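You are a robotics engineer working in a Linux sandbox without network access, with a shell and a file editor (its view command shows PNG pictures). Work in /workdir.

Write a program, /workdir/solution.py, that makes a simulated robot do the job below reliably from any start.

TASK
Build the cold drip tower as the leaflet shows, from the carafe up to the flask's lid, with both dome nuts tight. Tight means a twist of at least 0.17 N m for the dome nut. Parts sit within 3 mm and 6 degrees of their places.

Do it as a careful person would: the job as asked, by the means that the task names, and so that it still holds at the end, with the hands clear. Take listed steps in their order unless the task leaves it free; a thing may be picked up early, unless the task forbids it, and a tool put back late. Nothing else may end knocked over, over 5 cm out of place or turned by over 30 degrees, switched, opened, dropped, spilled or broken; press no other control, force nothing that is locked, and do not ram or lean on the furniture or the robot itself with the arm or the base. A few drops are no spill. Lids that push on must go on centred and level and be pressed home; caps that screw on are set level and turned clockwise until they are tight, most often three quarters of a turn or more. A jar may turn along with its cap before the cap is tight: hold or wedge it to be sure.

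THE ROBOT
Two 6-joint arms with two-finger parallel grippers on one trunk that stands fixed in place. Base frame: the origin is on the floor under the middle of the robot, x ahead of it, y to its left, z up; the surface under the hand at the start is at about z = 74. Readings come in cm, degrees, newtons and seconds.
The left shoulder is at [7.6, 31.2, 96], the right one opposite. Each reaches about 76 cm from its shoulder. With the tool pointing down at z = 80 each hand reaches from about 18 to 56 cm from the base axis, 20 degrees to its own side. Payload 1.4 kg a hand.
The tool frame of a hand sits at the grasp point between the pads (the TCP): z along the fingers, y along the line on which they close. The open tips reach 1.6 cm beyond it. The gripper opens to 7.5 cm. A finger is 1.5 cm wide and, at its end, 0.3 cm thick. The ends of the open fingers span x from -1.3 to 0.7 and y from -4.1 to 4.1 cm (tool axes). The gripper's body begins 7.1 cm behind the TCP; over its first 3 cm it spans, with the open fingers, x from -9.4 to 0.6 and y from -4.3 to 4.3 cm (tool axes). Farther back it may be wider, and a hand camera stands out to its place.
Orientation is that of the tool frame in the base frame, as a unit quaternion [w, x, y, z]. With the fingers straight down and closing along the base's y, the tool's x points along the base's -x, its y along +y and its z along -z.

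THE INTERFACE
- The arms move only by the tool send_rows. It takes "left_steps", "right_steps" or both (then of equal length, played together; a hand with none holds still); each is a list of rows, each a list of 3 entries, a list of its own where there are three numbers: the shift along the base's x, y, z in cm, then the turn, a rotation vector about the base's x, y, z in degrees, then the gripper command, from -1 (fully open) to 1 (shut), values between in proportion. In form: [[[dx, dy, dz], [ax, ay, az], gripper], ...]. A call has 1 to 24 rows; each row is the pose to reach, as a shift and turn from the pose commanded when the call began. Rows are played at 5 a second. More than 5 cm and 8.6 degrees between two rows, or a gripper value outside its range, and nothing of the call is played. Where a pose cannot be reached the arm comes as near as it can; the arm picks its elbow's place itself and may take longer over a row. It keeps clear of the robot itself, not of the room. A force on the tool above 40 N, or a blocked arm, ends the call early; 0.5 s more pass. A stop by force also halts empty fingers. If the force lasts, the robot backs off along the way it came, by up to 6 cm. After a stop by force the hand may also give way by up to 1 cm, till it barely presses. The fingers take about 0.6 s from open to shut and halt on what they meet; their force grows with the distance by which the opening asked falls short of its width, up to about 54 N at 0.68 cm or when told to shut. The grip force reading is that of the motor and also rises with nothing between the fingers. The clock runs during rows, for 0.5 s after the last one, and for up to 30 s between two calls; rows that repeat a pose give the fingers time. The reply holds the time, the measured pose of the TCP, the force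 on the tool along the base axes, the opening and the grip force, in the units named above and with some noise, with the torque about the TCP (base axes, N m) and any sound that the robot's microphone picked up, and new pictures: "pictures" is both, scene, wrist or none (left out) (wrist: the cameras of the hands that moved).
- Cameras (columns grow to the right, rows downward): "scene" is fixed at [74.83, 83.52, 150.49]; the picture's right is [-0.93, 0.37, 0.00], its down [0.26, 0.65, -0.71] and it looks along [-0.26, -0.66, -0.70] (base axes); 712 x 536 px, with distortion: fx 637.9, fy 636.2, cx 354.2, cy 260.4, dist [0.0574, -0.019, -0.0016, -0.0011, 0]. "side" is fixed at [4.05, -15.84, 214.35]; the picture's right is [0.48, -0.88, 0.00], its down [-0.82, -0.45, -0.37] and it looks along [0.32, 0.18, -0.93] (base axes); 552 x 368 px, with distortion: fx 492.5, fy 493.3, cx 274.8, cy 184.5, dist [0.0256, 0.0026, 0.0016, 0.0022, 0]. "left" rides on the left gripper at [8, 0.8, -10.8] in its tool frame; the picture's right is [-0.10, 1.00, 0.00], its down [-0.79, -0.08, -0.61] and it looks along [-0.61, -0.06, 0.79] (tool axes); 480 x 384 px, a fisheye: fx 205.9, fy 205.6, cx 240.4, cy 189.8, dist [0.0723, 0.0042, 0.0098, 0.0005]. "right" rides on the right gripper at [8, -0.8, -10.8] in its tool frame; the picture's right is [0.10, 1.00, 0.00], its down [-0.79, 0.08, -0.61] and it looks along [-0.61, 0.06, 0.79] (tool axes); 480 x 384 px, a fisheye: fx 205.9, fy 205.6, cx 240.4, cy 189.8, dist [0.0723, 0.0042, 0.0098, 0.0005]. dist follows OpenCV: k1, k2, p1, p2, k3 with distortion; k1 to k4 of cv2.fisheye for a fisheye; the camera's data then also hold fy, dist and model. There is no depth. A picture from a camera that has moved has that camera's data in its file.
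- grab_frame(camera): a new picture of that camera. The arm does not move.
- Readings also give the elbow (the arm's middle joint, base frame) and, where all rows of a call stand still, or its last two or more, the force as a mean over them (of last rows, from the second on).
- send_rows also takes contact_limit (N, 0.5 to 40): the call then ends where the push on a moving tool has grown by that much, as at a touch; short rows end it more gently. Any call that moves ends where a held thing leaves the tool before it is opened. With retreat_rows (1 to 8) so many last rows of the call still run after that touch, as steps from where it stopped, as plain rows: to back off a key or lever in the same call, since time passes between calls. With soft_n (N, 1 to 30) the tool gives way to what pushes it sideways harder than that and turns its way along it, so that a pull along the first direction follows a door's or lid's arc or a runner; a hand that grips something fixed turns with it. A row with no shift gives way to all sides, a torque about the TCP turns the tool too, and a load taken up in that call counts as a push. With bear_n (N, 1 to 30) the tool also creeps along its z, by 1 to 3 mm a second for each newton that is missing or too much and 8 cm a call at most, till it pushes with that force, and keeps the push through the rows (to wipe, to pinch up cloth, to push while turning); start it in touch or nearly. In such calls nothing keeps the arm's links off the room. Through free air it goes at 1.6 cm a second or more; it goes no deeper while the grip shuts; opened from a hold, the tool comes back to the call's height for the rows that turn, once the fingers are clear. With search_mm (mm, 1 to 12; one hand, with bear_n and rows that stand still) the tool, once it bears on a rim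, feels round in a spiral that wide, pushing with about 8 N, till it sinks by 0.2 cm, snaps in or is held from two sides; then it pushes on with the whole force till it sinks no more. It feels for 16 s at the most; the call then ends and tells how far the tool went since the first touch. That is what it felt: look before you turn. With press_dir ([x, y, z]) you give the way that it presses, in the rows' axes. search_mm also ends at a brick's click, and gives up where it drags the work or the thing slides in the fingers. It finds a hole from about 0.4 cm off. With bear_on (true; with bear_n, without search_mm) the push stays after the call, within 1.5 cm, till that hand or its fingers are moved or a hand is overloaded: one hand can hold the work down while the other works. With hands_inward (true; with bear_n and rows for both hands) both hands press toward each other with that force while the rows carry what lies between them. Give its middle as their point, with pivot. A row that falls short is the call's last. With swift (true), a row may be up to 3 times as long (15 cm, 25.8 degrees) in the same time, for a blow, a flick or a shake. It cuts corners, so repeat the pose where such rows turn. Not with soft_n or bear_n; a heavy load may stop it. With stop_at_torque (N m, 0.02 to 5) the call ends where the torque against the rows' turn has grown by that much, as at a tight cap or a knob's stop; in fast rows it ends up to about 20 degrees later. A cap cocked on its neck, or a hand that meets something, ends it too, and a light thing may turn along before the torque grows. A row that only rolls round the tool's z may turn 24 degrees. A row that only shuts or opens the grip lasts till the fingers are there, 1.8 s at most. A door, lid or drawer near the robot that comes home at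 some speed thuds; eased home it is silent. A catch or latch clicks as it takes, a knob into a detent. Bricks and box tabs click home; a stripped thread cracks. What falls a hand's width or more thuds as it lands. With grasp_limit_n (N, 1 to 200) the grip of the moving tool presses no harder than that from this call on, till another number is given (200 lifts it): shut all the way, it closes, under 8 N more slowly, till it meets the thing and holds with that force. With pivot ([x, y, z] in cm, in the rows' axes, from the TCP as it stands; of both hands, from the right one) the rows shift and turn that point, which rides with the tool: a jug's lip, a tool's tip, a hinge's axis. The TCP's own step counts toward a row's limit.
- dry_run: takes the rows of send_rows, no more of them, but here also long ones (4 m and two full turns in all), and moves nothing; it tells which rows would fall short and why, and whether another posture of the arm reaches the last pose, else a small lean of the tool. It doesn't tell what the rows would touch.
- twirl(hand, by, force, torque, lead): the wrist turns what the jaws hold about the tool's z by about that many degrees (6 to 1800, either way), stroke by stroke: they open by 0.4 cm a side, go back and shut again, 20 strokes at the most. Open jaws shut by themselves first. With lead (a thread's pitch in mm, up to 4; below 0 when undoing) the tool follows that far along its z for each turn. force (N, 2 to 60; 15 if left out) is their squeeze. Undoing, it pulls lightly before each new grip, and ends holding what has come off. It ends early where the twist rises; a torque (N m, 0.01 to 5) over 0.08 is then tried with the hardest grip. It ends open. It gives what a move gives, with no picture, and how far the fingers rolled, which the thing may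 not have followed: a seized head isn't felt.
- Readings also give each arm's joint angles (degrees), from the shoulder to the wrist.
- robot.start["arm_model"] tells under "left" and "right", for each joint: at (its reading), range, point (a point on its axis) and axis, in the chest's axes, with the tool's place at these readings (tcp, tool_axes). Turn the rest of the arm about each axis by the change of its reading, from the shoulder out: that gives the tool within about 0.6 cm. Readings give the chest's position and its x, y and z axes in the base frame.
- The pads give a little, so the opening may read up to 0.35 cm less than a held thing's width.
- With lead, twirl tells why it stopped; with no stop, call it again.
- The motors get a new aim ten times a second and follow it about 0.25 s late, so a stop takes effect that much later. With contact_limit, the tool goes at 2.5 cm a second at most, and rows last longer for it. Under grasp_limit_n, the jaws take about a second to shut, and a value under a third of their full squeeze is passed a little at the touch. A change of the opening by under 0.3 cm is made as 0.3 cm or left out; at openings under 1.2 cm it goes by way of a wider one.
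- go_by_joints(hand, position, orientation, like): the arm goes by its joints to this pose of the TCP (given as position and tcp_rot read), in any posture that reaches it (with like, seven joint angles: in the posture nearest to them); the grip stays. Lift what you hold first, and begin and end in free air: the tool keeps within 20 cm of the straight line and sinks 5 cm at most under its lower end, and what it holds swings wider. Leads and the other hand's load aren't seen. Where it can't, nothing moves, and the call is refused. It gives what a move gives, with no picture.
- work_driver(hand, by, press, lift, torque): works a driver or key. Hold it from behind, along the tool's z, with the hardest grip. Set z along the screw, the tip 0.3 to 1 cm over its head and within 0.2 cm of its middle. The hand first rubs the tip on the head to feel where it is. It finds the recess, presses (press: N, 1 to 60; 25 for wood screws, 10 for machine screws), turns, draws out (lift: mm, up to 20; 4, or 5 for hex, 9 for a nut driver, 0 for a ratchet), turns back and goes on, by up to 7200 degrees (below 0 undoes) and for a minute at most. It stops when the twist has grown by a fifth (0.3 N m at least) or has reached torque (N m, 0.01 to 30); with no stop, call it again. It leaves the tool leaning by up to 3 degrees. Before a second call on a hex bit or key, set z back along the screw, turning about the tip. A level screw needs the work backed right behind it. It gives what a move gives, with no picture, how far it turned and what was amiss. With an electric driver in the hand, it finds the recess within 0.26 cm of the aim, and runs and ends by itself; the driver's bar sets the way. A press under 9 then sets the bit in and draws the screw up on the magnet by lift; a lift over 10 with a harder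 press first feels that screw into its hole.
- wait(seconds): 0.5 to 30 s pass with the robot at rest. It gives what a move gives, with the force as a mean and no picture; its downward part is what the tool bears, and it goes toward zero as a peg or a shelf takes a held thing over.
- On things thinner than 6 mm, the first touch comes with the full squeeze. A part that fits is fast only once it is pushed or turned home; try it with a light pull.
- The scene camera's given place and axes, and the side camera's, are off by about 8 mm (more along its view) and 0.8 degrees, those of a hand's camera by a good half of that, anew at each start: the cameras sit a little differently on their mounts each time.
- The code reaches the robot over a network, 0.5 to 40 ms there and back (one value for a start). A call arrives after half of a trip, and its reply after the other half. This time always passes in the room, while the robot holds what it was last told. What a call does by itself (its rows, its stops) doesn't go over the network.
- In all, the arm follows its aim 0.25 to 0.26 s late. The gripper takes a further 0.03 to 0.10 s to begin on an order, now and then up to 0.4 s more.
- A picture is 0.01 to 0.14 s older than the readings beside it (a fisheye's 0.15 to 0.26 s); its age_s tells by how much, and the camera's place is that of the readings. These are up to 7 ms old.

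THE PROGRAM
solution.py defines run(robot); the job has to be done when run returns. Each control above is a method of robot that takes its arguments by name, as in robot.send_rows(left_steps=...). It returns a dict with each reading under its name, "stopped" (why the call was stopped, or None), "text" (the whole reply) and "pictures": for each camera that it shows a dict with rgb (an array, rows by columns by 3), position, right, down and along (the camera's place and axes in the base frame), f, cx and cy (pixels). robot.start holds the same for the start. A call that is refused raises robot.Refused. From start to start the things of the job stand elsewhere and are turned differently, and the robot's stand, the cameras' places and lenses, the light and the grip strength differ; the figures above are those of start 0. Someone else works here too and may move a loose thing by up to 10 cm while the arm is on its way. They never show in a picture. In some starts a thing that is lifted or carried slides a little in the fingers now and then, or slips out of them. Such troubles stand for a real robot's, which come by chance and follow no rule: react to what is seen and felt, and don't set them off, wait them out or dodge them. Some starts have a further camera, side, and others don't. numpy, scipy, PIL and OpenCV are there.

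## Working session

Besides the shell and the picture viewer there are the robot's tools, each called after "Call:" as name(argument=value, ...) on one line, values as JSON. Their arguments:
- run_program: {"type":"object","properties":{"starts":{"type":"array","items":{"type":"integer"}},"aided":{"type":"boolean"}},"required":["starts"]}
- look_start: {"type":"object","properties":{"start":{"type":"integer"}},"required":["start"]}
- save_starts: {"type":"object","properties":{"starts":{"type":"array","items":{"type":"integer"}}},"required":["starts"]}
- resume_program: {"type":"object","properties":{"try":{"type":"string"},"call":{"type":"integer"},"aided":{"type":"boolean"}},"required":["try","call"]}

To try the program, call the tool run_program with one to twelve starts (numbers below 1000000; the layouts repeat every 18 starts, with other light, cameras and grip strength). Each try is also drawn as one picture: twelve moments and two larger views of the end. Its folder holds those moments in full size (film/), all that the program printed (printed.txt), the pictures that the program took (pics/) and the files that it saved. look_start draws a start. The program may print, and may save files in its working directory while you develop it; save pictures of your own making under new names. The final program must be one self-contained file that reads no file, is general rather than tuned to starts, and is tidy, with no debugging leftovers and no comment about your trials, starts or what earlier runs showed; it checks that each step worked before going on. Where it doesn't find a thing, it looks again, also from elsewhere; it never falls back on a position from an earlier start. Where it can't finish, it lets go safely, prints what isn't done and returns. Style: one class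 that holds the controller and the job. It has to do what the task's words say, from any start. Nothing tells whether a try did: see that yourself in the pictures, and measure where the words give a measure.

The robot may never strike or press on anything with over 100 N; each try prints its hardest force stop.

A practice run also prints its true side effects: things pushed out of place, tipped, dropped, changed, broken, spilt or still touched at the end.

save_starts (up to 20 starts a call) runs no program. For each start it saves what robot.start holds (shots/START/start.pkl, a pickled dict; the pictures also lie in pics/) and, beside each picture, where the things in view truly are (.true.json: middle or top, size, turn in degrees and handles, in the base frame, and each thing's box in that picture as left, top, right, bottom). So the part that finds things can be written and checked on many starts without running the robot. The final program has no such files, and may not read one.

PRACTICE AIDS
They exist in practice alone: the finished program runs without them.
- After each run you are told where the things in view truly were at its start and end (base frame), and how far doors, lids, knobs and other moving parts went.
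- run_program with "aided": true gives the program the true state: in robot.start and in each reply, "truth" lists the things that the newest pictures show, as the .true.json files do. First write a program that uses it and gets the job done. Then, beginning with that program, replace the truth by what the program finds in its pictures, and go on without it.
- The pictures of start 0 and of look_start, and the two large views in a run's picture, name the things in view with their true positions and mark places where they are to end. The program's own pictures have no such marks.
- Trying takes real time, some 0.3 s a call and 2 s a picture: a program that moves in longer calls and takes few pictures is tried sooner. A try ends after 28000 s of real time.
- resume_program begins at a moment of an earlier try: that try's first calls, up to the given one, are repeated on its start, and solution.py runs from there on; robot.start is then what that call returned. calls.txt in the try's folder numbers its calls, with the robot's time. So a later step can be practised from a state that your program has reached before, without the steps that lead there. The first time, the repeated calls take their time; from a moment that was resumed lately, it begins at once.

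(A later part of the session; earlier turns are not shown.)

```bash
cd /workdir/dev; sed -n 520,1030p job.py
```

```text
        if self.look(side, thing).seen[0] is False:
            raise RuntimeError(f'the {thing.name} has moved')
        self.settle(side, thing.T @ grasp, 0.15, 0.12)
        self.set_fingers(side, how.width + 1.5 if how.inside else 0, grasp_limit_n=how.squeeze)
        if how is HANDLING['shelf'] and self.gap(side) > DEEP_GAP:
            self.set_fingers(side, how.opened)
            self.approach(side, raised(self.tool(side), -0.35))
            self.set_fingers(side, how.width + 1.5)
        self.drive({side: [self.command[side]] * 2})
        thing.how, thing.width, home = how, self.gap(side), thing.T
        if abs(thing.width - how.width) > (1.4 if thing.name == 'seal' else 0.8):
            self.set_fingers(side, how.opened)
            raise RuntimeError(f'the fingers missed the {thing.name}')
        self.hand_over(thing, side)
        self.loosen(thing, spread_of(0.2, 0.15, 2.5) if thing.shape.round else spread_of(0.3, 0.25, 5, 3))
        self.glide(side, [raised(self.tool(side), 4.5)], 1.5)
        if not self.look(side, thing).seen[0] or not self.holding(side):
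            self.glide(side, [raised(self.tool(side), -4.3)], 1.5)
            self.let_go(side, thing)
            raise RuntimeError(f'the {thing.name} is not in the hand as it should be')
        thing.doubted = False
        if home[2, 3] < TABLE + 2 and lean_of(home) < 12:
            self.vacated.append((thing.name, home))

    def holding(self, side):
        """Whether the fingers still stand as they did on what they took."""
        thing = self.held(side)
        if thing.how.inside:
            return self.gap(side) < thing.how.width + 1.1
        return abs(self.gap(side) - thing.width) < (1.0 if thing.name == 'seal' else 0.6)

    def spots(self, thing):
        return spots_for(thing, [other for other in self.things if other is not thing], self.trays, self.vacated)

    def plan_from_table(self, step):
        """The best way to take a part for this step: straight to its place, or else by way of a handier spot."""
        spare = [(thing, self.obstacles(None, thing)) for thing in self.things if thing.name == step.name and not among(thing, self.tower)]
        sides = sides_for(step, spare[0][1])
        plan = max((plan_transfer(grasps_on(thing, [HANDLING[step.name]], sides, scene), step, scene) for thing, scene in spare),
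                   key=lambda plan: plan.score)
        for thing, scene in spare:
            if plan.worst < 0.7:
                relay = plan_relay(grasps_on(thing, makeshifts(step.name), SIDES, scene), self.spots(thing), sides, step, scene)
                plan = relay if relay.worst > max(plan.worst + 0.15, 0) else plan
        return plan

    def plan_from_hand(self, thing, step):
        """The same for a part that is held, as it now sits in the fingers."""
        side, scene = thing.holder, self.obstacles(None, thing)
        sides, proper = sides_for(step, scene), thing.how is HANDLING[step.name]
        shaky = thing.name == 'shelf' and self.gap(side) > DEEP_GAP + 0.25
        option = Record(thing=thing, how=thing.how, side=side, grasp=inverse(thing.grip), picking=3.0, dislike=0.0)
        plan = plan_transfer([option] * (side in sides), step, scene)
        if shaky or plan.worst < (0.2 if proper else 0.7):
            relay = plan_relay([option], self.spots(thing), sides, step, scene)
            plan = relay if relay.worst > max(0 if shaky else plan.worst + 0.15, 0) else plan
        return plan

    def fetch(self, step):
        """Gets the part for a step into a hand that can finish the step, and gives it."""
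        for _ in range(8):
            thing = self.held('left') or self.held('right')
            plan = self.plan_from_hand(thing, step) if thing else self.plan_from_table(step)
            if plan.worst <= 0:
                break
            if not thing:
                self.pick(plan)
            elif plan.aside:
                self.stand(thing, plan.aside)
            else:
                return thing
        for thing in self.things:
            thing.doubted |= thing.name == step.name and not among(thing, self.tower)
        raise RuntimeError(f'no hand can take the {step.name} to its place')

    def bring(self, thing, step):
        """Carries a held part to above the place of a step. Gives the tool's poses from there down to the place and away."""
        side = thing.holder
        score, T = seat_pose(side, thing, thing.how, thing.grip, step, self.obstacles(None, thing))
        if score < 0:
            raise RuntimeError(f'the {thing.name} cannot be brought to its place')
        poses = [hovering(step, T, height) for height in (step.entry, step.entry + 3, 0)] + leaving(thing, thing.how, T)
        self.make_way(side, poses)
        self.travel(side, hovering(step, T, step.entry + 2), stop_outside=True)
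        return poses

    def stand(self, thing, step):
        """Stands a held part on a free spot."""
        side = thing.holder
        self.bring(thing, step)
        for height in (3.5, 1.0, 0.4, -0.15):
            self.look(side, thing)
            self.check_grip(side, thing, step)
            self.approach(side, self.above(thing, step, height), stride=0.5 if height < 1 else 1.0)
        self.let_go(side, thing)
        thing.T = twisted(thing.T, self.misfit(thing, step.support.T))
        self.loosen(thing, spread_of(0.5, 0.2, 3, 0 if thing.shape.round else 4))
        thing.doubted = not self.look(side, thing).seen[0]

    # ------------------------------------------------------------ putting in place

    def misfit(self, thing, place):
        """The twist, about the thing's origin, that takes it to a place."""
        twist = twist_between(thing.T, place)
        twist[3:] = swing(thing.T[:3, 2], place[:3, 2])
        if not thing.shape.round:
            twist[5] = wrap(heading(place[:3, 0]) - heading(thing.T[:3, 0]), 180)
        return twist

    def height(self, thing, step):
        return thing.T[2, 3] - place_of(step)[2, 3]

    def above(self, thing, step, height):
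        """The tool's pose that has a held thing so high over its place."""
        return hovering(step, twisted(thing.T, self.misfit(thing, place_of(step))) @ inverse(thing.grip), height)

    def check_grip(self, side, thing, step):
        """Makes sure that a thing is still held, and in a way in which it can be put in its place."""
        if not self.holding(side):
            raise RuntimeError(f'the {thing.name} has left the fingers')
        stations = [(self.above(thing, step, height), self.gap(side)) for height in (step.entry + 1, step.short)]
        if ease(side, stations, self.obstacles(None, thing)) < -0.3:
            raise RuntimeError(f'the {thing.name} has turned in the fingers')

    def inspect(self, side, thing, support):
        """Looks at a thing and its support with both cameras."""
        if thing.holder and not self.holding(side):
            raise RuntimeError(f'the {thing.name} has left the fingers')
        seen = list(zip(*(self.look(camera, support, thing).seen for camera in (side, OTHER[side]))))
        for one, results in zip((support, thing), seen):
            if False in results and True not in results:
                one.doubted = True
                raise RuntimeError(f'the {one.name} is not to be seen where it should be')

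    def seat(self, side, thing, step):
        poses = self.bring(thing, step)
        self.watch(side, poses, place_of(step)[:3, 3] + step.entry * UP, thing.shape.radius if thing.shape.round else 7)
        self.loosen(thing, spread_of(0.15, 0.15, 2, 0 if thing.shape.round else 1.5))
        self.inspect(side, thing, step.support)
        for attempt in range(3):
            self.line_up(side, thing, step)
            lead = self.lag(side)
            if self.sink(side, thing, step, lead):
                if thing.how.press:
                    self.press(side, self.tool(side), thing.how.press, lead)
                return self.approach(side, self.tool(side), lead)
        raise RuntimeError(f'the {thing.name} does not go in')

    def line_up(self, side, thing, step):
        """Comes down on the mouth of the seat in short legs, each of which makes up for what the cameras show."""
        if self.height(thing, step) < step.entry + 0.5:
            self.glide(side, [raised(self.tool(side), step.entry + 2 - self.height(thing, step))], 1.5)
        self.check_grip(side, thing, step)
        self.glide(side, [self.above(thing, step, step.entry + height) for height in (2.2, 1.5)], 2.2)
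        self.inspect(side, thing, step.support)
        for height in (0.7, 0.5, 0.4, 0.35):
            self.check_grip(side, thing, step)
            self.approach(side, self.above(thing, step, step.entry + height))
            self.inspect(side, thing, step.support)
            miss = twist_between(thing.T, self.above(thing, step, step.entry + height) @ thing.grip)
            if norm(miss[:2]) < 0.1 and norm(miss[3:]) < 1.5 and height - miss[2] < 0.9:
                break

    def sink(self, side, thing, step, lead):
        """Lets a thing down into its seat. False if it sticks on the way."""
        height, stalls = self.height(thing, step), 0
        while stalls < 3:
            if stalls:
                self.wiggle(side, self.above(thing, step, height), lead, 1.5 + 1.5 * stalls, 0.1 + 0.15 * stalls)
            else:
                goal = max(step.entry - 0.7 if height > step.entry - 0.3 else height - 4, step.short - 0.7, -0.3)
                self.approach(side, self.above(thing, step, goal), lead, 0.5)
            self.loosen(thing, spread_of(0.08, 0.1, 1.5))
            self.inspect(side, thing, step.support)
            before, height = height, self.height(thing, step)
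            if height < step.short + 0.15 or stalls and height < step.short + np.clip(0.4 * (step.entry - step.short), 0.25, 0.6):
                return True
            stalls = 0 if before - height > 0.3 else stalls + 1
        return False

    def press(self, side, T, force, lead):
        """Bears down at a true pose with this force, or with what the joints' range allows, and eases off again."""
        ramp = [twisted(leaning_on(side, self.aim(side, T), -newtons * UP), lead * [1, 1, 0, 1, 1, 1])
                for newtons in np.linspace(0, force, 2 + int(force / 2))]
        ramp = list(itertools.takewhile(lambda A: posture(side, A) and posture(side, A).margin > 1, ramp))
        self.play({side: steps_through([self.command[side]] + ramp + ramp[-1:] * 3 + ramp[::-2], 2.0, 4)})

    def press_home(self, side, seal, step):
        """Presses the seal home with the fingertips: first across its middle, then on the side that stays high."""
        force = 13.0
        for _ in range(8):
            before, slope = self.height(seal, step), (step.support.T[:3, 2] - seal.T[:3, 2]) * [1, 1, 0]
            lean = np.degrees(norm(slope))
            if before < 0.2 and lean < 3.5:
                return
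            offset, gap = (1.7 * unit(slope), 0.0) if lean > 4 or lean > 2 and before < 0.6 else (np.zeros(3), 3.0)
            point = apply(seal.T, seal.shape.height * UP + offset @ seal.T[:3, :3])
            comfort, T = pressing_pose(side, point, gap, force, self.obstacles(None, seal))
            if comfort < 0:
                break
            self.watch(side, [T, raised(T, 3), leaning_on(side, T, -force * UP)], point, seal.shape.radius)
            self.travel(side, raised(T, 1.5), gap)
            self.inspect(side, seal, step.support)
            self.settle(side, raised(T, 0.5), 0.12, 0.3)
            lead = self.lag(side)
            self.press(side, raised(T, -before / 2), force, lead)
            self.approach(side, raised(T, 2.0), lead)
            seal.T = twisted(seal.T, self.misfit(seal, place_of(step)) / 2)
            self.loosen(seal, spread_of(0.1, 0.1 + before / 2, 5))
            self.inspect(side, seal, step.support)
            force = min(force + (2 if before - self.height(seal, step) > 0.5 else 5), HARDEST_PRESS)
        raise RuntimeError('the seal does not go home')

    def swing_round(self, side, nut, step, tilt, azimuth, push, **options):
        """Swings the hand round a nut to this azimuth, bearing down with this force, once the fingers have opened or shut."""
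        place, begin = raised(place_of(step), self.height(nut, step)), [azimuth_of(self.tool(side)), 180 - lean_of(self.tool(side))]
        angles = np.linspace(begin, [azimuth, tilt], 2 + int(norm(np.subtract(begin, [azimuth, tilt])) / 19))
        goals = [turning_pose(place, *pair) for pair in angles[1:]]
        rows = [twisted(self.aim(side, raised(T, SAG)), give(side, T, -push * UP)) for T in goals]
        self.drive({side: [self.command[side]] + rows + rows[-1:]}, swift=True, **options)

    def screw(self, side, nut, step):
        """Turns a nut down stroke by stroke, until it takes more than the twist that is asked for. Ends with the fingers off it."""
        scene, place = self.obstacles(None, nut), place_of(step)
        stroke = widest_stroke(side, place, scene)
        self.make_way(side, [turning_pose(place, a, stroke.tilt) for a in np.linspace(stroke.first, stroke.last, 7)])
        begin, tilt = azimuth_of(self.tool(side)), 180 - lean_of(self.tool(side))
        end, twists, idle = min([begin] + free_swing(side, place, tilt, np.arange(begin, stroke.last, -5), scene)), [], []
        self.hand_over(nut, None)
        try:
            for _ in range(3600 // max(stroke.span, 60)):
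                begin, low = azimuth_of(self.tool(side)), self.height(nut, step) < 0.25
                self.fingers[side] = 1.0
                for azimuth in np.linspace(begin, end, 2 + int(low * abs(begin - end) / 38))[1:]:
                    self.swing_round(side, nut, step, tilt, azimuth, 1.5, grasp_limit_n=200 if low else nut.how.squeeze)
                    (twists if low else idle).append(self.reply[side + '_torque'][2])
                    self.note_stroke(side, nut, step, None)
                    if np.median(([0] * 3 + twists)[-3:]) - np.median(idle or [0.05]) > NUT_TORQUE + 0.05:
                        return
                self.fingers[side], tilt, end = 1 - 2 * nut.how.opened / OPEN, stroke.tilt, stroke.last
                self.swing_round(side, nut, step, tilt, stroke.first, 0)
                self.loosen(nut, spread_of(0.03, 0.06, 0.5))
                if self.look(side, step.support, nut).seen[1] is False:
                    nut.doubted = True
                    raise RuntimeError('the nut has come off its rod')
                self.settle(side, turning_pose(raised(place_of(step), self.height(nut, step)), stroke.first, tilt), 0.2, 0.2)
            raise RuntimeError('the nut does not get tight')
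        finally:
            self.set_fingers(side, nut.how.released)

    def let_go(self, side, thing):
        self.hand_over(thing, None)
        for _ in range(3):
            if abs(self.gap(side) - thing.how.released) > 0.4:
                self.set_fingers(side, thing.how.released)
        self.glide(side, leaving(thing, thing.how, self.tool(side)), 2.0)

    def check_seat(self, side, thing, step):
        """Looks at a thing that has been let go, to see that it is over its place."""
        thing.T = twisted(thing.T, self.misfit(thing, raised(place_of(step), step.short * (thing.name == 'seal'))) / 2)
        window = spread_of(0.12, 0.15 + abs(self.height(thing, step)) / 2, 1.5, 0 if thing.shape.round else 1)
        self.loosen(thing, window)
        seen = [self.sight(self.look(camera, step.support, without=thing), thing, window) for camera in (side, OTHER[side])]
        miss = self.misfit(thing, place_of(step))
        thing.doubted = True not in seen and not within(thing, step.support)
        if thing.doubted or norm(miss[:2]) > 0.4 or norm(miss[3:]) > (12 if thing.name == 'seal' else 5):
            raise RuntimeError(f'the {thing.name} does not sit in its place')

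    def in_seat(self, step):
        """The part that stands in the seat of this step, if one does."""
        for thing in self.things:
            miss = self.misfit(thing, place_of(step))
            unfinished = step.short + 0.4 if thing.name in ('nut', 'seal') else 0.3
            if thing.name == step.name and not thing.holder and norm(miss[:2]) < 0.4 and -unfinished <= miss[2] < 0.6:
                return thing if norm(miss[3:]) < (15 if thing.name == 'seal' else 5) else None
        return None

    def add_part(self, step):
        """Does one step of the leaflet, or what is left of it."""
        thing = self.in_seat(step)
        if thing is None:
            thing = self.fetch(step)
            side = thing.holder
            self.seat(side, thing, step)
        else:
            side = min(sides_for(step, self.obstacles(None, thing)), key=lambda side: norm(self.tool(side)[:3, 3] - thing.T[:3, 3]))
        if thing.name == 'nut':
            if not thing.holder:
                self.reach_nut(side, thing, step)
            self.screw(side, thing, step)
        if thing.holder or thing.name == 'nut':
            self.let_go(side, thing)
            self.check_seat(side, thing, step)
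        if thing.name == 'seal':
            self.press_home(side, thing, step)
        if self.height(thing, step) > 0.3:
            thing.doubted = True
            raise RuntimeError(f'the {thing.name} is not down in its place')
        self.tower.append(thing)

    def reach_nut(self, side, nut, step):
        """Brings the open fingers round a nut that sits on its rod."""
        stroke = widest_stroke(side, place_of(step), self.obstacles(None, nut))
        T = turning_pose(nut.T, stroke.first, stroke.tilt)
        nut.how = HANDLING['nut']
        self.make_way(side, [T, raised(T, 4)])
        self.travel(side, raised(T, 3.5), nut.how.opened)
        self.look(side, step.support, nut)
        self.settle(side, turning_pose(nut.T, stroke.first, stroke.tilt), 0.2, 0.2)

    # ------------------------------------------------------------ setting things right

    def find_again(self, thing):
        """Looks for a thing that may have moved: where it was, then round there, then all over the table."""
        side, spot = nearer_side(thing.T[:3, 3]), thing.T[:3, 3]
        window = spread_of(0.8, 0.8, 10, 5) if spot[2] > TABLE + 1 else spread_of(0.8, 0.2, 4, 5)
        self.loosen(thing, window)
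        view = self.survey_from(side, spot, 0, without=thing)
        if view and self.sight(view, thing, window) and thing.share > SURE_SHARE:
            thing.doubted = False
            return
        self.forget(thing)
        self.search(spot, view)

    def find_tower(self):
        """Finds the base anew, and takes what is built on it along."""
        base = self.tower[0]
        for swerve, side in itertools.product((0, 30, -30), SIDES):
            view = self.survey_from(side, base.T[:3, 3], swerve, height=32)
            loose = [thing for thing in self.things if not among(thing, self.tower)]
            self.things = list(loose)
            if view:
                self.find(view, ['base'], base.T[:3, 3], 15)
            found, self.things = self.things[len(loose):], loose + self.tower
            if found:
                motion = twisted(base.T, self.misfit(base, found[0].T)) @ inverse(base.T)
                for thing in self.tower:
                    thing.T, thing.doubted = motion @ thing.T, False
                self.loosen_tower(0.4, 1.5)
                self.sight(view, base)
                return
        raise RuntimeError('cannot find the base')

    def lose(self, side, thing):
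        """Frees a thing that has slid or fallen out of the fingers, and expects it right below them."""
        self.hand_over(thing, None)
        self.set_fingers(side, thing.how.opened)
        step = next_step(self.tower)
        floor = place_of(step)[2, 3] if norm(self.misfit(thing, place_of(step))[:2]) < 1.5 else TABLE + TRAY_FLOOR
        thing.T[2, 3], thing.doubted = min(floor, thing.T[2, 3]), True

    def recover(self):
        """Lets go of what is not properly held, and finds again what has left its known place."""
        for side in SIDES:
            thing = self.held(side)
            if thing and not self.holding(side):
                self.lose(side, thing)
            elif thing and thing.doubted:
                self.loosen(thing, SLIP)
                thing.doubted = not self.look(side, thing).seen[0]
        if self.tower[0].doubted:
            self.find_tower()
        for _ in range(2):
            for thing in [thing for thing in self.things if thing.doubted and not thing.holder and not among(thing, self.tower)]:
                self.find_again(thing)
            self.search(self.tower[0].T[:3, 3])

    def persist(self, task, *arguments):
        """Does a task; after each trouble it takes stock and goes at it again."""
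        for attempt in range(7):
            try:
                self.recover()
                return task(*arguments)
            except (RuntimeError, self.robot.Refused) as trouble:
                self.note(trouble)
                last = trouble
        raise RuntimeError(last)

    def note(self, trouble):
        print('Trying again:', trouble)

    # ------------------------------------------------------------ bringing the base within reach

    def move_base(self):
        """Slides the base by its rods to where the hands can reach all of the tower. False if it is best left where it stands."""
        base = self.tower[0]
        choice = choose_site(base, [thing for thing in self.things if thing is not base], self.trays, self.scene)
        if choice is None:
            return False
        site, holds = choice
        self.make_way('left', [backed(rod_pose('left', base.T, holds['left']), distance) for distance in (0, 5)])
        for side in SIDES:
            self.travel(side, backed(rod_pose(side, base.T, holds[side]), 4), ROD_OPENING)
        for distance, side in itertools.product((1.0, 0.0), SIDES):
            if self.look(side, base).seen[0] is False:
                base.doubted = True
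                raise RuntimeError('the base is not where it was')
            self.settle(side, backed(rod_pose(side, base.T, holds[side]), distance), 0.2, 0.5)
        try:
            self.set_both_fingers(0, grasp_limit_n=200)
            if not all(0.3 < self.gap(side) < 1.9 for side in SIDES):
                raise RuntimeError('the fingers missed the rods')
            self.slide(base, site, holds)
        finally:
            base.doubted = True
            self.set_both_fingers(ROD_OPENING)
            self.drive({side: eased_steps([T, raised(backed(T, 4), 1)], 2.0) for side, T in self.command.items()})
        return True

    def set_both_fingers(self, gap, **options):
        self.fingers = dict.fromkeys(SIDES, 1 - 2 * gap / OPEN)
        self.drive({side: [self.command[side]] * 3 for side in SIDES}, **options)

    def slide(self, base, site, holds):
        """Takes much of the base's weight with both hands, slides it to the site, and lets it down without strain."""
        leads = {side: self.lag(side) for side in SIDES}

        def move(stages):
            cut = self.play({side: [twisted(lifting(side, self.aim(side, rod_pose(side, T, holds[side])), share * self.lift), leads[side])
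                                    for T, share in stages + stages[-1:]] for side in SIDES})
            rods = [np.array([T[:3, 3] * [1, 1, 0] for T in poses])
                    for poses in zip(*((rod_pose(side, base.T, holds[side]), self.tool(side)) for side in SIDES))]
            (middle, span), (new_middle, new_span) = ((pair.mean(0), pair[0] - pair[1]) for pair in rods)
            base.T = shifted(about(middle, swing(span, new_span)) @ base.T, new_middle - middle)
            self.note_carry(holds)
            if cut:
                self.lift *= 0.85
                raise RuntimeError(cut)

        move([(base.T, share) for share in (0.25, 0.5, 0.75, 1)])
        move([(T, 1) for T in steps_between(base.T, site, 0.6, 2.5)])
        move([(T, 1) for T in steps_between(site, twisted(site, np.clip(twist_between(base.T, site), -SLIDE_LEAD, SLIDE_LEAD)), 0.5, 2)])
        move([(base.T, share) for share in (1, 0.7, 0.4, 0)])

    # ------------------------------------------------------------ the whole job

    def calibrate(self, view):
        self.cast[view.side] = table_chroma(view)
        view.tone[..., 1:] -= self.cast[view.side]
        self.mount[view.side] = fit_mount(view, self.mount[view.side], self.gap(view.side))
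        view.eye = self.tool(view.side) @ self.mount[view.side]

    def survey(self):
        """Finds the base and the trays from above the rods, then the parts on each tray."""
        self.drive({side: eased_steps([T, pose(tool_axes(0, 25), [*T[:2, 3], 106])], 4.0) for side, T in self.command.items()})
        for count, (x, y, azimuth, tilt) in enumerate(LOOKOUTS):
            goals = {side: pose(tool_axes(azimuth * sign, tilt), [x, 5 + y * sign, 106]) for side, sign in OUTWARD.items()}
            self.drive({side: eased_steps([self.command[side], T], 4.0) + [T] for side, T in goals.items()})
            for side in SIDES:
                view = self.view(side)
                if count == 0:
                    self.calibrate(view)
                for thing in self.things:
                    self.sight(view, thing)
                if self.missing(['base']):
                    self.find(view, ['base'], np.array([50, 6]), 26)
                if not any(tray.T[1, 3] * OUTWARD[side] > 0 for tray in self.trays):
                    self.find(view, ['tray'], np.array([48, 5 + 30 * OUTWARD[side]]), 24)
            if self.things and len(self.trays) == 2:
                break
        else:
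            raise RuntimeError('cannot find the base and the two trays')
        self.tower = self.things[:1]
        self.arrange()
        for side, tray, groups in zip(SIDES, list(self.trays), (KIT[3:7], KIT[:3] + KIT[7:])):
            view = self.survey_from(side, tray.T[:3, 3], 0)
            if view:
                self.find(view, ['tray'], tray.T[:3, 3], 13)
                self.trays = [other for other in self.trays if other is not tray or len(self.trays) == 2]
                self.arrange()
                for group in groups:
                    self.find(view, group, self.trays[side == 'right'].T[:3, 3] + [3, 0, 0], 28 if group[0] == 'shelf' else 20)
                self.sight(view, self.trays[side == 'right'])
        self.arrange()
        self.search(self.trays[1].T[:3, 3] + [12, 0, 0])

    def arrange(self):
        """Works out from the trays where the leaflet, the wall and the ribs are."""
        self.trays.sort(key=lambda tray: -tray.T[1, 3])
        self.room, self.ridges = room_round(self.trays[1]), ridges_of(self.trays)

    def withdraw(self):
        """Stands down whatever is still held, and takes both hands well away from the tower."""
        for side in SIDES:
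            try:
                thing = self.held(side)
                if thing and self.holding(side):
                    scene = self.obstacles(None, thing)
                    steps = steps_aside(thing.name, self.spots(thing)[:30])
                    for step in sorted(steps, key=lambda step: -seat_pose(side, thing, thing.how, thing.grip, step, scene)[0])[:1]:
                        self.stand(thing, step)
                self.rest(side, self.obstacles(side))
            except (RuntimeError, self.robot.Refused) as trouble:
                print(f'The {side} hand stays where it is:', trouble)

    def build(self):
        try:
            self.survey()
            for _ in range(3 * (len(self.tower) == 1)):
                if not self.persist(self.move_base):
                    break
            while len(self.tower) <= len(LEAFLET):
                self.persist(self.add_part, next_step(self.tower))
            print('The tower is built.')
        except (RuntimeError, self.robot.Refused) as trouble:
            print(f'Stopped: {trouble}. Not done:', ', '.join(name for name, *_ in LEAFLET[max(len(self.tower) - 1, 0):]))
        self.withdraw()
```

```bash
cd /workdir/dev; cat plan.py
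```

```text
from geo import *
from arm import *
from shapes import *

# ---------------------------------------------------------------- clearances and routes

# The room that each solid of a hand (tips, shanks, roots, body, camera), the arm and a held thing need for close work.
ROOM_NEEDED = np.array([0.15, 0.15, 0.35, 0.35, 0.6, 0.6, 0.7, 0.7, 0.9, 0.9, 0.9, 1.2, 0.5])
MARGIN_NEEDED = 3.0
ROUTE_GAP, TIGHT_GAP = 2.5, 1.4
STAND_FRONT = 17.5
ROBOT = [box((-40, STAND_FRONT), (-45, 45), (0, 87))] + [box((-6, 11), (y - 6, y + 6), (0, 104)) for y in (-30, 30)]


def tray_frame(tray):
    """A tray's pose with x pointing away from the robot."""
    return pose(yaw(wrap(heading(tray.T[:3, 1]), 90)), tray.T[:3, 3])


def room_round(tray):
    """The robot's stand and shoulders, and the leaflet and the wall that border on the right-hand tray."""
    leaflet = [(x - 0.085 * y, y, z) for x, z in ((22, 0), (32, 40), (50, 0), (50, 40)) for y in (-35, 23)]
    wall = itertools.product((-80, 80), (-60, -25), (-74, 120))
    return ROBOT + [hull(apply(tray_frame(tray), leaflet)), hull(apply(tray_frame(tray), list(wall)))]


def ridges_of(trays):
    """Balls along the trays' rims, and along the ribs of the right-hand one on which the shelves lie."""
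    points = [np.zeros((0, 3))]
    for tray in trays:
        corners = np.array([[1, 1, 1], [-1, 1, 1], [-1, -1, 1], [1, -1, 1]]) * (tray.shape.outer.corners.max(0) - 0.3)
        points += [apply(tray.T, np.linspace(corners[k - 1], corners[k], 40)) for k in range(4)]
    for tray, x, y in itertools.product(trays[1:], RIB_PAIRS, (-RIB_SPAN, RIB_SPAN)):
        points.append(apply(tray_frame(tray), np.linspace([x - 2.7, y, RIB_TOP - 0.3], [x + 2.7, y, RIB_TOP - 0.3], 9)))
    return np.pad(np.vstack(points), ((0, 0), (0, 1)), constant_values=0.3)


def balls_of(things, swell=0.0):
    return np.vstack([np.zeros((0, 4))] + [np.c_[apply(t.T, t.shape.balls[:, :3]), t.shape.balls[:, 3] + swell] for t in things])


def arm_balls(side, T, gap):
    """Balls that stand for an arm and its hand as the other arm's obstacle."""
    hand = hand_shape(side, round(gap))
    points = np.vstack([hand.corners, hand.balls[::5, :3]])
    balls = [np.c_[apply(T, points), np.full(len(points), 2.5)]]
    joints = posture(side, T)
    if joints is not None:
        centres, radii = link_balls(joints)
        balls.append(np.c_[centres, radii + 2.5])
    return np.vstack(balls)


def depth_in(planes, points):
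    """About how far each point lies outside a convex solid, or outside each of a stack of them."""
    return (planes[..., :3] @ points.T + planes[..., 3:]).max(-2)


def clearances(side, T, gap, scene, load=None):
    """How far each solid of the hand, the arm and the load are from all obstacles, and the joints from their limits."""
    balls, room = scene.balls, scene.room
    joints = posture(side, T) and posture(side, twisted(T, -error_rates(side, T) @ scene.errors[side]))
    gaps = np.full(len(ROOM_NEEDED), 9.0)
    if joints is None or joints.margin < 0:
        return -gaps, -90.0
    hand = hand_shape(side, round(gap, 1))
    local = apply(inverse(T), balls[:, :3])
    near = (np.abs(local - hand.middle) < np.array([13, 10, 13]) + balls[:, 3:]).all(1)
    if near.any():
        gaps[:-2] = (depth_in(hand.planes, local[near]) - balls[near, 3]).min(1)
    corners = apply(T, hand.corners)
    centres, radii = link_balls(joints)
    free = np.min([corners[:, 2] - TABLE - TRAY_FLOOR] + [depth_in(solid.planes, corners) for solid in room], 0)
    np.minimum.at(gaps, hand.owners, free)
    gaps[-2] = min([(depth_in(solid.planes, centres[2:]) - radii[2:]).min() for solid in room] + [9.0])
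    if len(balls):
        gaps[-2] = min(gaps[-2], ((cdist(centres, balls[:, :3]) - balls[:, 3]).min(1) - radii).min())
    if load is not None:
        outer, corners = load.shape.outer, apply(T @ load.grip, load.shape.outer.corners)
        gaps[-1] = min([corners[:, 2].min() - TABLE - TRAY_FLOOR] + [depth_in(solid.planes, corners).min() for solid in room])
        if len(balls):
            gaps[-1] = min(gaps[-1], (depth_in(outer.planes, apply(inverse(load.grip), local)) - balls[:, 3]).min())
    return gaps, joints.margin


def ease(side, stations, scene):
    """How comfortable the worst of these (pose, finger gap) pairs is: 1 will just do, 3 is plenty."""
    worst = 3.0
    for T, gap in stations:
        gaps, margin = clearances(side, T, gap, scene)
        worst = min(worst, (gaps / ROOM_NEEDED).min(), margin / MARGIN_NEEDED)
        if worst < 0:
            break
    return worst


def pose_distance(A, B):
    return norm(A[:3, 3] - B[:3, 3]) + 8 * norm(A[:3, :3] - B[:3, :3])


def way_out(T, room_at, needed):
    """The nearest pose in the open that a straight move up or back reaches from T, or T itself."""
    gap, margin = room_at(T)
    back, ways = -toward(azimuth_of(T)), []
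    for direction in (UP, unit(2 * UP + back), unit(UP + back), unit(UP + 3 * back), back):
        for distance in np.arange(0, 20, 0.75):
            here, free = room_at(shifted(T, distance * direction))
            if here < min(gap - 0.15, 1.0) or free < min(margin - 0.5, MARGIN_NEEDED):
                break
            if here >= needed + 0.2:
                ways.append(distance * direction)
                break
    return shifted(T, min(ways, key=norm, default=0))


def find_route(start, goal, room_at, needed, random):
    """Poses that lead from the start to the goal in straight legs; room_at gives a pose's clearance and joint margin."""
    ends = [(T, *room_at(T)) for T in (start, goal)]

    def fits(T):
        gap, margin = room_at(T)
        return (gap >= min([needed] + [g - 0.15 + 0.25 * max(norm(T[:3, 3] - E[:3, 3]) - 1, 0) for E, g, _ in ends])
                and margin >= min([MARGIN_NEEDED] + [m - 0.5 for _, _, m in ends if m > 0]))

    def free(A, B):
        steps = steps_between(A, B, 1.5, 5)[:-1]
        return all(fits(T) for T in steps[2::5] + steps)

    if free(start, goal):
        return [goal]
    trees = [[start]], [[goal]]
    whole = twist_between(start, goal)
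    for attempt in range(900):
        T = twisted(start, whole * np.clip(random.uniform(-0.4, 1.4), 0, 1))
        spread = random.uniform(0.2, 1 + attempt / 150)
        step = random.standard_normal(5) * [7, 7, 6, 18, 12] * spread
        T = pose(yaw(step[3]) @ T[:3, :3] @ turn([0, step[4], 0]), T[:3, 3] + step[:3] + spread * np.array([-2, 0, 4]))
        if not fits(T):
            continue
        joined = []
        for tree in trees:
            nearest = sorted(tree, key=lambda branch: pose_distance(branch[-1], T))[:2]
            joined.append(next((branch + [T] for branch in tree[:1] + nearest if free(branch[-1], T)), None))
            tree += [joined[-1]] if joined[-1] else []
        if all(joined):
            path, route = joined[0] + joined[1][-2::-1], []
            while len(path) > 1:
                path = path[next(k for k in range(len(path) - 1, 0, -1) if k == 1 or free(path[0], path[k])):]
                route.append(path[0])
            return route
    return None


def eased_steps(poses, strides):
    """Rows along a path that slow down at its ends and corners."""
    rows = []
    for A, B, stride in zip(poses, poses[1:], np.broadcast_to(strides, len(poses) - 1)):
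        twist = twist_between(A, B)
        count = max(1, int(np.ceil(1.5 * max(norm(twist[:3]) / stride, norm(twist[3:]) / 8))))
        rows += [twisted(A, twist * t * t * (3 - 2 * t)) for t in np.arange(1, count + 1) / count]
    return rows


# ---------------------------------------------------------------- how each part is handled


def handling(width, heights, tilts, squeeze, entry, rise=1.0, slack=1.4, short=0.0, press=0.0, along=0.1):
    """The fingertips reach down to one of these heights on a part, where it is so wide, and lean by one of the tilts.

    The part first touches its seat when it is entry above it. The fingers bring it to within short, press it, open by
    slack and rise. With a slack below zero they hold it from within."""
    return Record(width=width, heights=heights, tilts=tilts, squeeze=squeeze, entry=entry, rise=rise, short=short, press=press,
                  along=along, inside=slack < 0, released=min(OPEN, width + slack), opened=min(OPEN, width + (2.2 if slack > 0 else slack)))


HANDLING = dict(
    carafe=handling(5.84, (3.2,), (45, 40, 52, 33), 20, 0.55),
    collar=handling(5.0, (0.7,), (36, 42, 30, 24), 20, 0.9),
    shelf=handling(2.7, (-0.65, -0.45), (27, 30, 23, 33, 36), 200, 1.0, rise=3.0, slack=-1.9),
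    beaker=handling(5.6, (3.6,), (45, 40, 52, 33), 20, 1.2),
    filter=handling(1.38, (3.2,), (26, 32, 20), 20, 5.5, rise=3.5, slack=0.6),
    dish=handling(5.8, (0.7,), (36, 42, 30, 24), 20, 0.65, short=0.25),
    spacer=handling(1.58, (6.0, 4.5), (45, 52, 38, 60), 15, 1.0),
    nut=handling(2.4, (0.35,), (36, 42, 30), 20, 1.0, short=0.65),
    valve=handling(4.96, (2.5,), (40, 46, 33), 25, 2.17),
    seal=handling(4.42, (1.35,), (38, 44, 32), 5, 1.46, short=1.1),
    flask=handling(5.78, (5.0, 3.6), (48, 55, 42), 35, 1.9, press=10),
    lid=handling(1.56, (1.8,), (44, 49, 38), 35, 0.65, press=5))
SHELF_END = handling(5.78, (0.1, 0.4), (30, 38, 20, 46, 52, 58, 10), 200, 1.0, rise=3.0, along=-7.3)
ANY_TILT = (36, 27, 45, 18, 9, 0, -6, -12, 54, 63, 72)

# Fingers that spread in a shelf's hole hold it firmly only while they are so deep in it that their gap stays under this.
DEEP_GAP = 2.78

# The leaflet: each part, what it sits on, on which rod, and how high.
LEAFLET = (('carafe', 'base', 0, BASE_TOP - 0.55), ('collar', 'carafe', 0, 7.69), ('shelf', 'base', 0, SLEEVE_TOP),
           ('beaker', 'shelf', 0, 0.0), ('filter', 'beaker', 0, 1.68), ('dish', 'beaker', 0, 6.54),
           ('spacer', 'base', 1, SLEEVE_TOP + 1.2), ('spacer', 'base', -1, SLEEVE_TOP + 1.2), ('shelf', 'base', 0, SLEEVE_TOP + 11.7),
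           ('nut', 'base', 1, SLEEVE_TOP + 12.9), ('nut', 'base', -1, SLEEVE_TOP + 12.9), ('valve', 'shelf', 0, -0.97),
           ('seal', 'valve', 0, 2.6), ('flask', 'seal', 0, 0.3), ('lid', 'flask', 0, 8.85))
HARDEST_PRESS, BASE_LIFT, LONGEST_LEAD, ROD_OPENING = 28.0, 5.3, 5.3, 5.5
FINGERTIP = np.array([0.65, 0, 1.62])
SPINS = [pose(yaw(angle)) for angle in np.arange(0, 360, 7.5)]


def next_step(tower):
    """The leaflet's step that follows on this much of the tower."""
    name, on, rod, height = LEAFLET[len(tower) - 1]
    entry = ROD_TOP - height if on == 'base' and name != 'carafe' else HANDLING[name].entry
    return Record(name=name, support=[thing for thing in tower if thing.name == on][-1],
                  offset=np.array([rod * ROD_SPAN, 0, height]), entry=entry, short=HANDLING[name].short,
                  leans=((entry - 2.4, entry + 1.6), (0, 10 * (name == 'shelf'))), footing=np.zeros(2))


def step_aside(name, T, lean=0):
    """The step that stands a part here for the time being; it may be let go leaning on its edge."""
    footing = np.minimum(SHAPES[name].outer.corners[:, :2].max(0), RIB_SPAN)
    return Record(name=name, support=Record(T=T), offset=np.zeros(3), entry=1.5, short=0.0, leans=((0,), (lean,)), footing=footing)


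def place_of(step):
    return pose(yaw(heading(step.support.T[:3, 0])), apply(step.support.T, step.offset))


def hovering(step, T, height):
    """The tool's pose that has a part so high over its place, from the pose T that has it there.

    Round the tops of the rods a shelf leans about its long axis, which leaves its holes in line and adds to the reach."""
    place, lean, axis = place_of(step), np.interp(height, *step.leans), toward(azimuth_of(T) + 90)
    if not step.footing.any():
        axis = place[:3, 0] * np.sign(place[:3, 0] @ axis)
    edge = norm(axis @ place[:3, 1::-1] * step.footing) * np.sin(np.radians(abs(lean)))
    return raised(about(place[:3, 3], -lean * axis) @ T, height + edge)


def makeshifts(name):
    """The ways to hold a part that serve for moving it to a handier place."""
    if name == 'shelf':
        return [SHELF_END, Record(**{**vars(HANDLING[name]), 'heights': (-0.5, 0.1), 'tilts': (27, 18, 34, 41, 48, 55)})]
    return [Record(**{**vars(HANDLING[name]), 'tilts': ANY_TILT})]


def trust(how, height, tilt):
    """How far a grip can be relied on, on the scale of comfort: a shelf tips on fingers that are steep or shallow in it."""
    return np.interp(tilt, (30, 33, 39, 55), (3, 0.8, 0.4, 0.25)) * (1 if height < -0.3 else 0.2) if how.inside else 3.0


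def fingertips_at(point, azimuth, tilt):
    axes = tool_axes(azimuth, tilt)
    return pose(axes, point - axes @ FINGERTIP)


def grasp_frame(how, height, tilt):
    """The tool's pose in a part's frame, coming from the part's -x."""
    return fingertips_at([0.032 * tilt - 0.85 if how.inside else how.along + 0.02 * max(tilt - 55, 0), 0, height], 0, tilt)


def standoff(thing, grasp):
    """The pose above a grasp from which the fingertips just clear the thing."""
    axis = thing.T[:3, 2] if thing.name == 'shelf' else UP
    top = (apply(thing.T, thing.shape.outer.corners) @ axis).max()
    return shifted(grasp, (top + 2.8 - grasp[:3, 3] @ axis) * axis)


def backed(T, distance):
    return shifted(T, -distance * toward(azimuth_of(T)))


def leaving(thing, how, T):
    """The poses by which a hand withdraws from a part that it has let go."""
    up = raised(T, how.rise)
    return [up] if how is SHELF_END else [up, backed(up, min(thing.shape.radius, 3) + 2.5)]


def pick_stations(thing, how, grasp):
    above = standoff(thing, grasp)
    return [(grasp, how.width)] * how.inside + [(T, how.opened) for T in (grasp, (grasp + above) / 2, above, raised(grasp, 4.5))]


def seat_stations(thing, how, T, step):
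    way_down = [hovering(step, T, height) for height in np.linspace(step.entry + 2, step.short, 2 + int(step.entry / 2))]
    way_off = way_down[-1:] + leaving(thing, how, way_down[-1])
    return [(A, how.released) for A in way_off[:1]] + [(A, how.width) for A in way_down] + [(A, how.released) for A in way_off[1:]]


def best_pose(side, candidates, stations_of, scene):
    """The most comfortable of these tool poses, with a liking for those that point away from the shoulder."""
    best = -9.0, None
    aside = [abs(wrap(azimuth_of(T) - heading(T[:3, 3] - SHOULDERS[side]))) / 90 + abs(T[2, 1]) for T in candidates]
    for k in np.argsort(aside):
        if aside[k] < 1.2 and 3 - aside[k] > best[0]:
            score = ease(side, stations_of(candidates[k]), scene)
            score -= aside[k] * np.clip(score - 1, 0.1, 1)
            best = max(best, (score, candidates[k]), key=lambda pair: pair[0])
    return best


def seat_pose(side, thing, how, grip, step, scene):
    """The best pose of the tool that puts a thing, which it holds at this grip, in its place."""
    candidates = [place_of(step) @ spin @ inverse(grip) for spin in (SPINS if thing.shape.round else SPINS[::24])]
    return best_pose(side, candidates, lambda T: seat_stations(thing, how, T, step), scene)


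def grasps_on(thing, hows, sides, scene):
    """The ways in which these hands can take a thing where it lies, the best first."""
    options = []
    for how, side in itertools.product(hows, sides):
        across = max(abs(heading(thing.T[:3, 3] - SHOULDERS[side])) - 40, 0) / 50
        for (rank, tilt), (level, height) in itertools.product(enumerate(how.tilts), enumerate(how.heights)):
            grasps = [thing.T @ spin @ grasp_frame(how, height, tilt) for spin in (SPINS[::24] if how is SHELF_END else SPINS)]
            for choice in [grasps] if thing.shape.round else [[T] for T in grasps]:
                picking, T = best_pose(side, choice, lambda T: pick_stations(thing, how, T), scene)
                if picking > 0:
                    options.append(Record(thing=thing, how=how, side=side, grasp=inverse(thing.T) @ T,
                                          picking=min(picking, trust(how, height, tilt)), dislike=0.1 * rank + 0.4 * level + across))
    return sorted(options, key=lambda option: option.dislike - min(option.picking, 2))


def plan_transfer(options, step, scene):
    """The one of these grasps that best suits both the thing where it lies and its place."""
    best = Record(score=-9.0, worst=-9.0)
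    for option in options:
        if min(option.picking, 2) - option.dislike > best.score:
            seating, _ = seat_pose(option.side, option.thing, option.how, inverse(option.grasp), step, scene)
            worst = min(option.picking, seating)
            score = min(worst, 2) + 0.1 * max(option.picking, seating) - 0.3 - option.dislike * np.clip(worst, 0.2, 1)
            if score > best.score:
                best = Record(score=score, worst=worst, aside=None, **vars(option))
    return best


def on_table(corners, trays):
    """Whether these points lie over the table for certain: no nearer than the trays, and no farther out."""
    known = np.vstack([apply(tray.T, tray.shape.outer.corners) for tray in trays])
    return (corners[:, :2] > known[:, :2].min(0)).all() and corners[:, 1].max() < known[:, 1].max()


def spots_for(thing, others, trays, vacated):
    """Free places where a part can stand for a while, the handiest first."""
    if thing.name in ('valve', 'flask'):
        return [home for name, home in vacated if name == thing.name]
    if thing.name == 'shelf':
        spots = [tray_frame(trays[1]) @ pose(yaw(90 + angle), [x, 0, RIB_TOP]) for x in RIB_PAIRS for angle in (0, 12, -12, 24, -24)]
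    else:
        spots = [home for name, home in vacated if name not in ('valve', 'flask', 'shelf')]
        for cell in table_cells((26, -24), (64, 44), 3):
            corners = thing.shape.outer.corners + cell
            if on_table(corners - [2, 0, 0], trays) and min(beyond(tray, corners).min() for tray in trays) > 1:
                spots.append(pose(None, cell))
    points = balls_of(others)[:, :3]
    gaps = [beyond(body(thing.name, T), points).min() for T in spots]
    costs = [norm((T[:2, 3] - [42, 0]) * [1, 0.3]) - 2 * min(gap, 6) - 5 * (T[2, 3] > TABLE + 0.2) for T, gap in zip(spots, gaps)]
    return [spots[k] for k in np.argsort(costs, kind='stable') if gaps[k] > 1.5]


def steps_aside(name, spots):
    return [step_aside(name, spot, lean) for lean in ((0, 12, -8, 24) if name == 'shelf' else (0,)) for spot in spots[:150]]


def plan_relay(options, spots, sides, step, scene):
    """The grasp and the spot by which a part gets to where it can be taken for its step."""
    best, tries = Record(worst=0.0, aside=None), 0
    for aside in steps_aside(step.name, spots):
        first = plan_transfer(options[:12], aside, scene)
        if first.worst > best.worst + 0.1:
            onward = grasps_on(body(step.name, aside.support.T), [HANDLING[step.name]], sides, scene)
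            worst, tries = min(first.worst, plan_transfer(onward, step, scene).worst), tries + 1
            best = max(best, Record(**{**vars(first), 'worst': worst, 'aside': aside}), key=lambda plan: plan.worst)
        if best.worst > 1 or tries == 12:
            break
    return best


def turning_pose(place, azimuth, tilt):
    return pose(yaw(azimuth), place[:3, 3]) @ grasp_frame(HANDLING['nut'], HANDLING['nut'].heights[0], tilt)


def free_swing(side, place, tilt, azimuths, scene):
    """Those of these azimuths, from the first on, through which the hand can swing round a nut."""
    def free(azimuth):
        return ease(side, [(raised(turning_pose(place, azimuth, tilt), h), HANDLING['nut'].opened) for h in (0.3, 0.9)], scene) > 1.3

    return list(itertools.takewhile(free, azimuths))


def widest_stroke(side, place, scene):
    """The tilt at which the hand can swing farthest round a nut, and the azimuths at which that swing begins and ends."""
    bearing, strokes = heading(place[:3, 3] - SHOULDERS[side]), [Record(tilt=36, first=0, last=0, span=0)]
    for tilt, bias in itertools.product((36, 44, 52, 28), (0, 30, -30)):
        ends = [free_swing(side, place, tilt, bearing + np.arange(bias, sign * 71, sign * 5), scene) for sign in (1, -1)]
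        strokes += [Record(tilt=tilt, first=ends[0][-1], last=ends[1][-1], span=int(ends[0][-1] - ends[1][-1]))] if ends[0] else []
    return max(strokes, key=lambda stroke: stroke.span)


def pressing_pose(side, point, gap, force, scene):
    """The best pose of the tool in which its fingertips can bear down on a point with this force, and its comfort."""
    def comfort(T):
        free = ease(side, [(T, gap), (raised(T, 2.5), gap)], scene)
        joints = free > 0 and posture(side, leaning_on(side, T, -force * UP))
        return min(free, joints.margin / (2 * MARGIN_NEEDED), 1.5) if joints else -9.0

    bearing = heading(point - SHOULDERS[side])
    T = max((fingertips_at(point, bearing + swerve, tilt) for tilt in range(24, 56, 5) for swerve in (0, 15, -15)), key=comfort)
    return comfort(T), T


def sides_for(step, scene):
    """The hands that can finish a step once they have the part."""
    if step.name != 'nut':
        return SIDES
    spans = {side: widest_stroke(side, place_of(step), scene).span for side in SIDES}
    return [side for side in SIDES if spans[side] >= 0.75 * max(spans.values())]


# ---------------------------------------------------------------- where the tower is built


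def site_comfort(site, parts, scene_of, to_beat=-9.0):
    """How comfortable the worst step of the leaflet is with the base at this site."""
    tower, worst = [body('base', site)], 1.5
    while len(tower) <= len(LEAFLET) and worst > to_beat:
        step = next_step(tower)
        thing = min((part for part in parts if part.name == step.name), key=lambda part: norm(part.T[:3, 3] - SHOULDERS['right']))
        parts = [part for part in parts if part is not thing]
        scene, place, how = scene_of(balls_of(tower + parts)), place_of(step), HANDLING[thing.name]
        side, best = nearer_side(thing.T[:3, 3]), -9.0
        if thing.name == 'nut':
            span, side = max((widest_stroke(side, place, scene).span, side) for side in SIDES)
            worst = min(worst, span / 100)
        if thing.name == 'seal':
            worst = min(worst, pressing_pose(side, place[:3, 3] + thing.shape.height * UP, 3.0, HARDEST_PRESS, scene)[0])
        for (rank, tilt), spin in itertools.product(enumerate(how.tilts), SPINS[:1] if thing.shape.round else SPINS[:24:3]):
            most = min(worst, 1.5 - 0.15 * rank, trust(how, how.heights[0], tilt))
            if best < most:
                grip = inverse(spin @ grasp_frame(how, how.heights[0], tilt))
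                best = max(best, min(seat_pose(side, thing, how, grip, step, scene)[0], most))
        if best > to_beat and beyond(tower[0], apply(thing.T, thing.shape.outer.corners)).min() < 8:
            direct = plan_transfer(grasps_on(thing, [how], SIDES, scene), step, scene).worst + 0.2
            relays = grasps_on(thing, makeshifts(thing.name), SIDES, scene) if direct < best else []
            best = min(best, max([direct] + [0.8 * min(option.picking, 1) for option in relays]))
        worst = min(worst, best)
        tower.append(body(thing.name, place))
    return worst


def sites_for(base, parts, trays):
    """Distinct places for the base that keep clear of the other things all the way there, the handiest first."""
    loose = balls_of(parts)[:, :3]
    points, sites, given = np.vstack([loose, ridges_of(trays)[:, :3]]), [], []
    for cell, angle in itertools.product(table_cells((35, -6), (50, 15), 0.75), range(-90, 90, 10)):
        rotation = wrap(angle - heading(base.T[:3, 0]), 180)
        site = pose(yaw(rotation) @ base.T[:3, :3], cell)
        gap = on_table(apply(site, base.shape.outer.corners) + [0.8, 0, 0], trays) and beyond(body('base', site), points).min()
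        if gap > 1.2:
            reach = max(norm((cell - SHOULDERS['right'])[:2]) - 48.5, 0)
            cost = np.hypot(cell[0] - 41 + 3 * abs(site[0, 0]), (cell[1] - 2) / 1.5) + reach + abs(rotation) / 20 - min(gap, 5)
            sites.append((cost, site))
    for _, site in sorted(sites, key=lambda pair: pair[0]):
        if all(pose_distance(site, T) > 1.4 for T in given):
            given.append(site)
            if all(beyond(body('base', T), loose).min() > 1.0 for T in steps_between(base.T, site, 3, 10)):
                yield site


def rod_pose(side, site, hold):
    """The tool's pose on a rod of the base at this site."""
    foot = apply(site, [hold.rod * ROD_SPAN, 0, 0])
    return pose(yaw(heading(foot - SHOULDERS[side]) + hold.swerve), foot) @ pose(tool_axes(0, hold.tilt), [0.4, 0, hold.height])


def lifting(side, T, share=1.0):
    """The command at which an arm takes this share of its lift on a rod; one that leads too far would count as blocked."""
    lead = norm(leaning_on(side, T, BASE_LIFT * UP)[:3, 3] - T[:3, 3])
    return leaning_on(side, T, share * BASE_LIFT * min(LONGEST_LEAD / lead, 1) * UP)


def plan_slide(base, site, scene):
    """How both hands can hold the rods to slide the base to this site, or None."""
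    sites = [base.T, twisted(base.T, twist_between(base.T, site) / 2), site]

    def comfort(side, hold, other=None):
        worst = 3.0
        for k, T in enumerate(sites):
            tool, balls = rod_pose(side, T, hold), [scene.balls, balls_of([body('base', T)])]
            balls += [arm_balls(OTHER[side], rod_pose(OTHER[side], T, other), ROD_OPENING)] if other else []
            stations = [(tool, ROD_OPENING)] + [(backed(tool, 4), ROD_OPENING)] * (k != 1)
            worst = min(worst, ease(side, stations, Record(**{**vars(scene), 'balls': np.vstack(balls)})))
            joints = worst > 0 and posture(side, lifting(side, raised(tool, 1)))
            if not joints:
                return -9.0
            worst = min(worst, joints.margin / MARGIN_NEEDED)
        return worst - hold.height / 25 - abs(hold.swerve) / 100

    best = 0.0, None
    for rod in (1, -1):
        options = {}
        for side, sign in OUTWARD.items():
            holds = [Record(rod=rod * sign, height=height, tilt=tilt, swerve=swerve)
                     for height, tilt, swerve in itertools.product((11, 17, 22), (56, 64, 72, 80), (0, 20, -20, 40, -40))]
            options[side] = sorted(((comfort(side, hold), hold) for hold in holds), key=lambda pair: -pair[0])[:12]
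        for (a, left), (b, right) in itertools.product(*options.values()):
            if min(a, b) > best[0]:
                score = min(comfort('left', left, right), comfort('right', right, left))
                best = max(best, (score, dict(left=left, right=right)), key=lambda pair: pair[0])
    return best[1]


def choose_site(base, parts, trays, scene_of):
    """A better site for the base and the holds that take it there, or None if it is best left where it stands."""
    comfort, choice = site_comfort(base.T, parts, scene_of), None
    for site in itertools.islice(sites_for(base, parts, trays), 40 * (comfort < 0.75)):
        to_beat = max(comfort + 0.1, 0)
        better = site_comfort(site, parts, scene_of, to_beat)
        holds = better > to_beat and plan_slide(base, site, scene_of(balls_of(parts)))
        if holds:
            comfort, choice = better, (site, holds)
        if comfort > 0.95:
            break
    return choice
```

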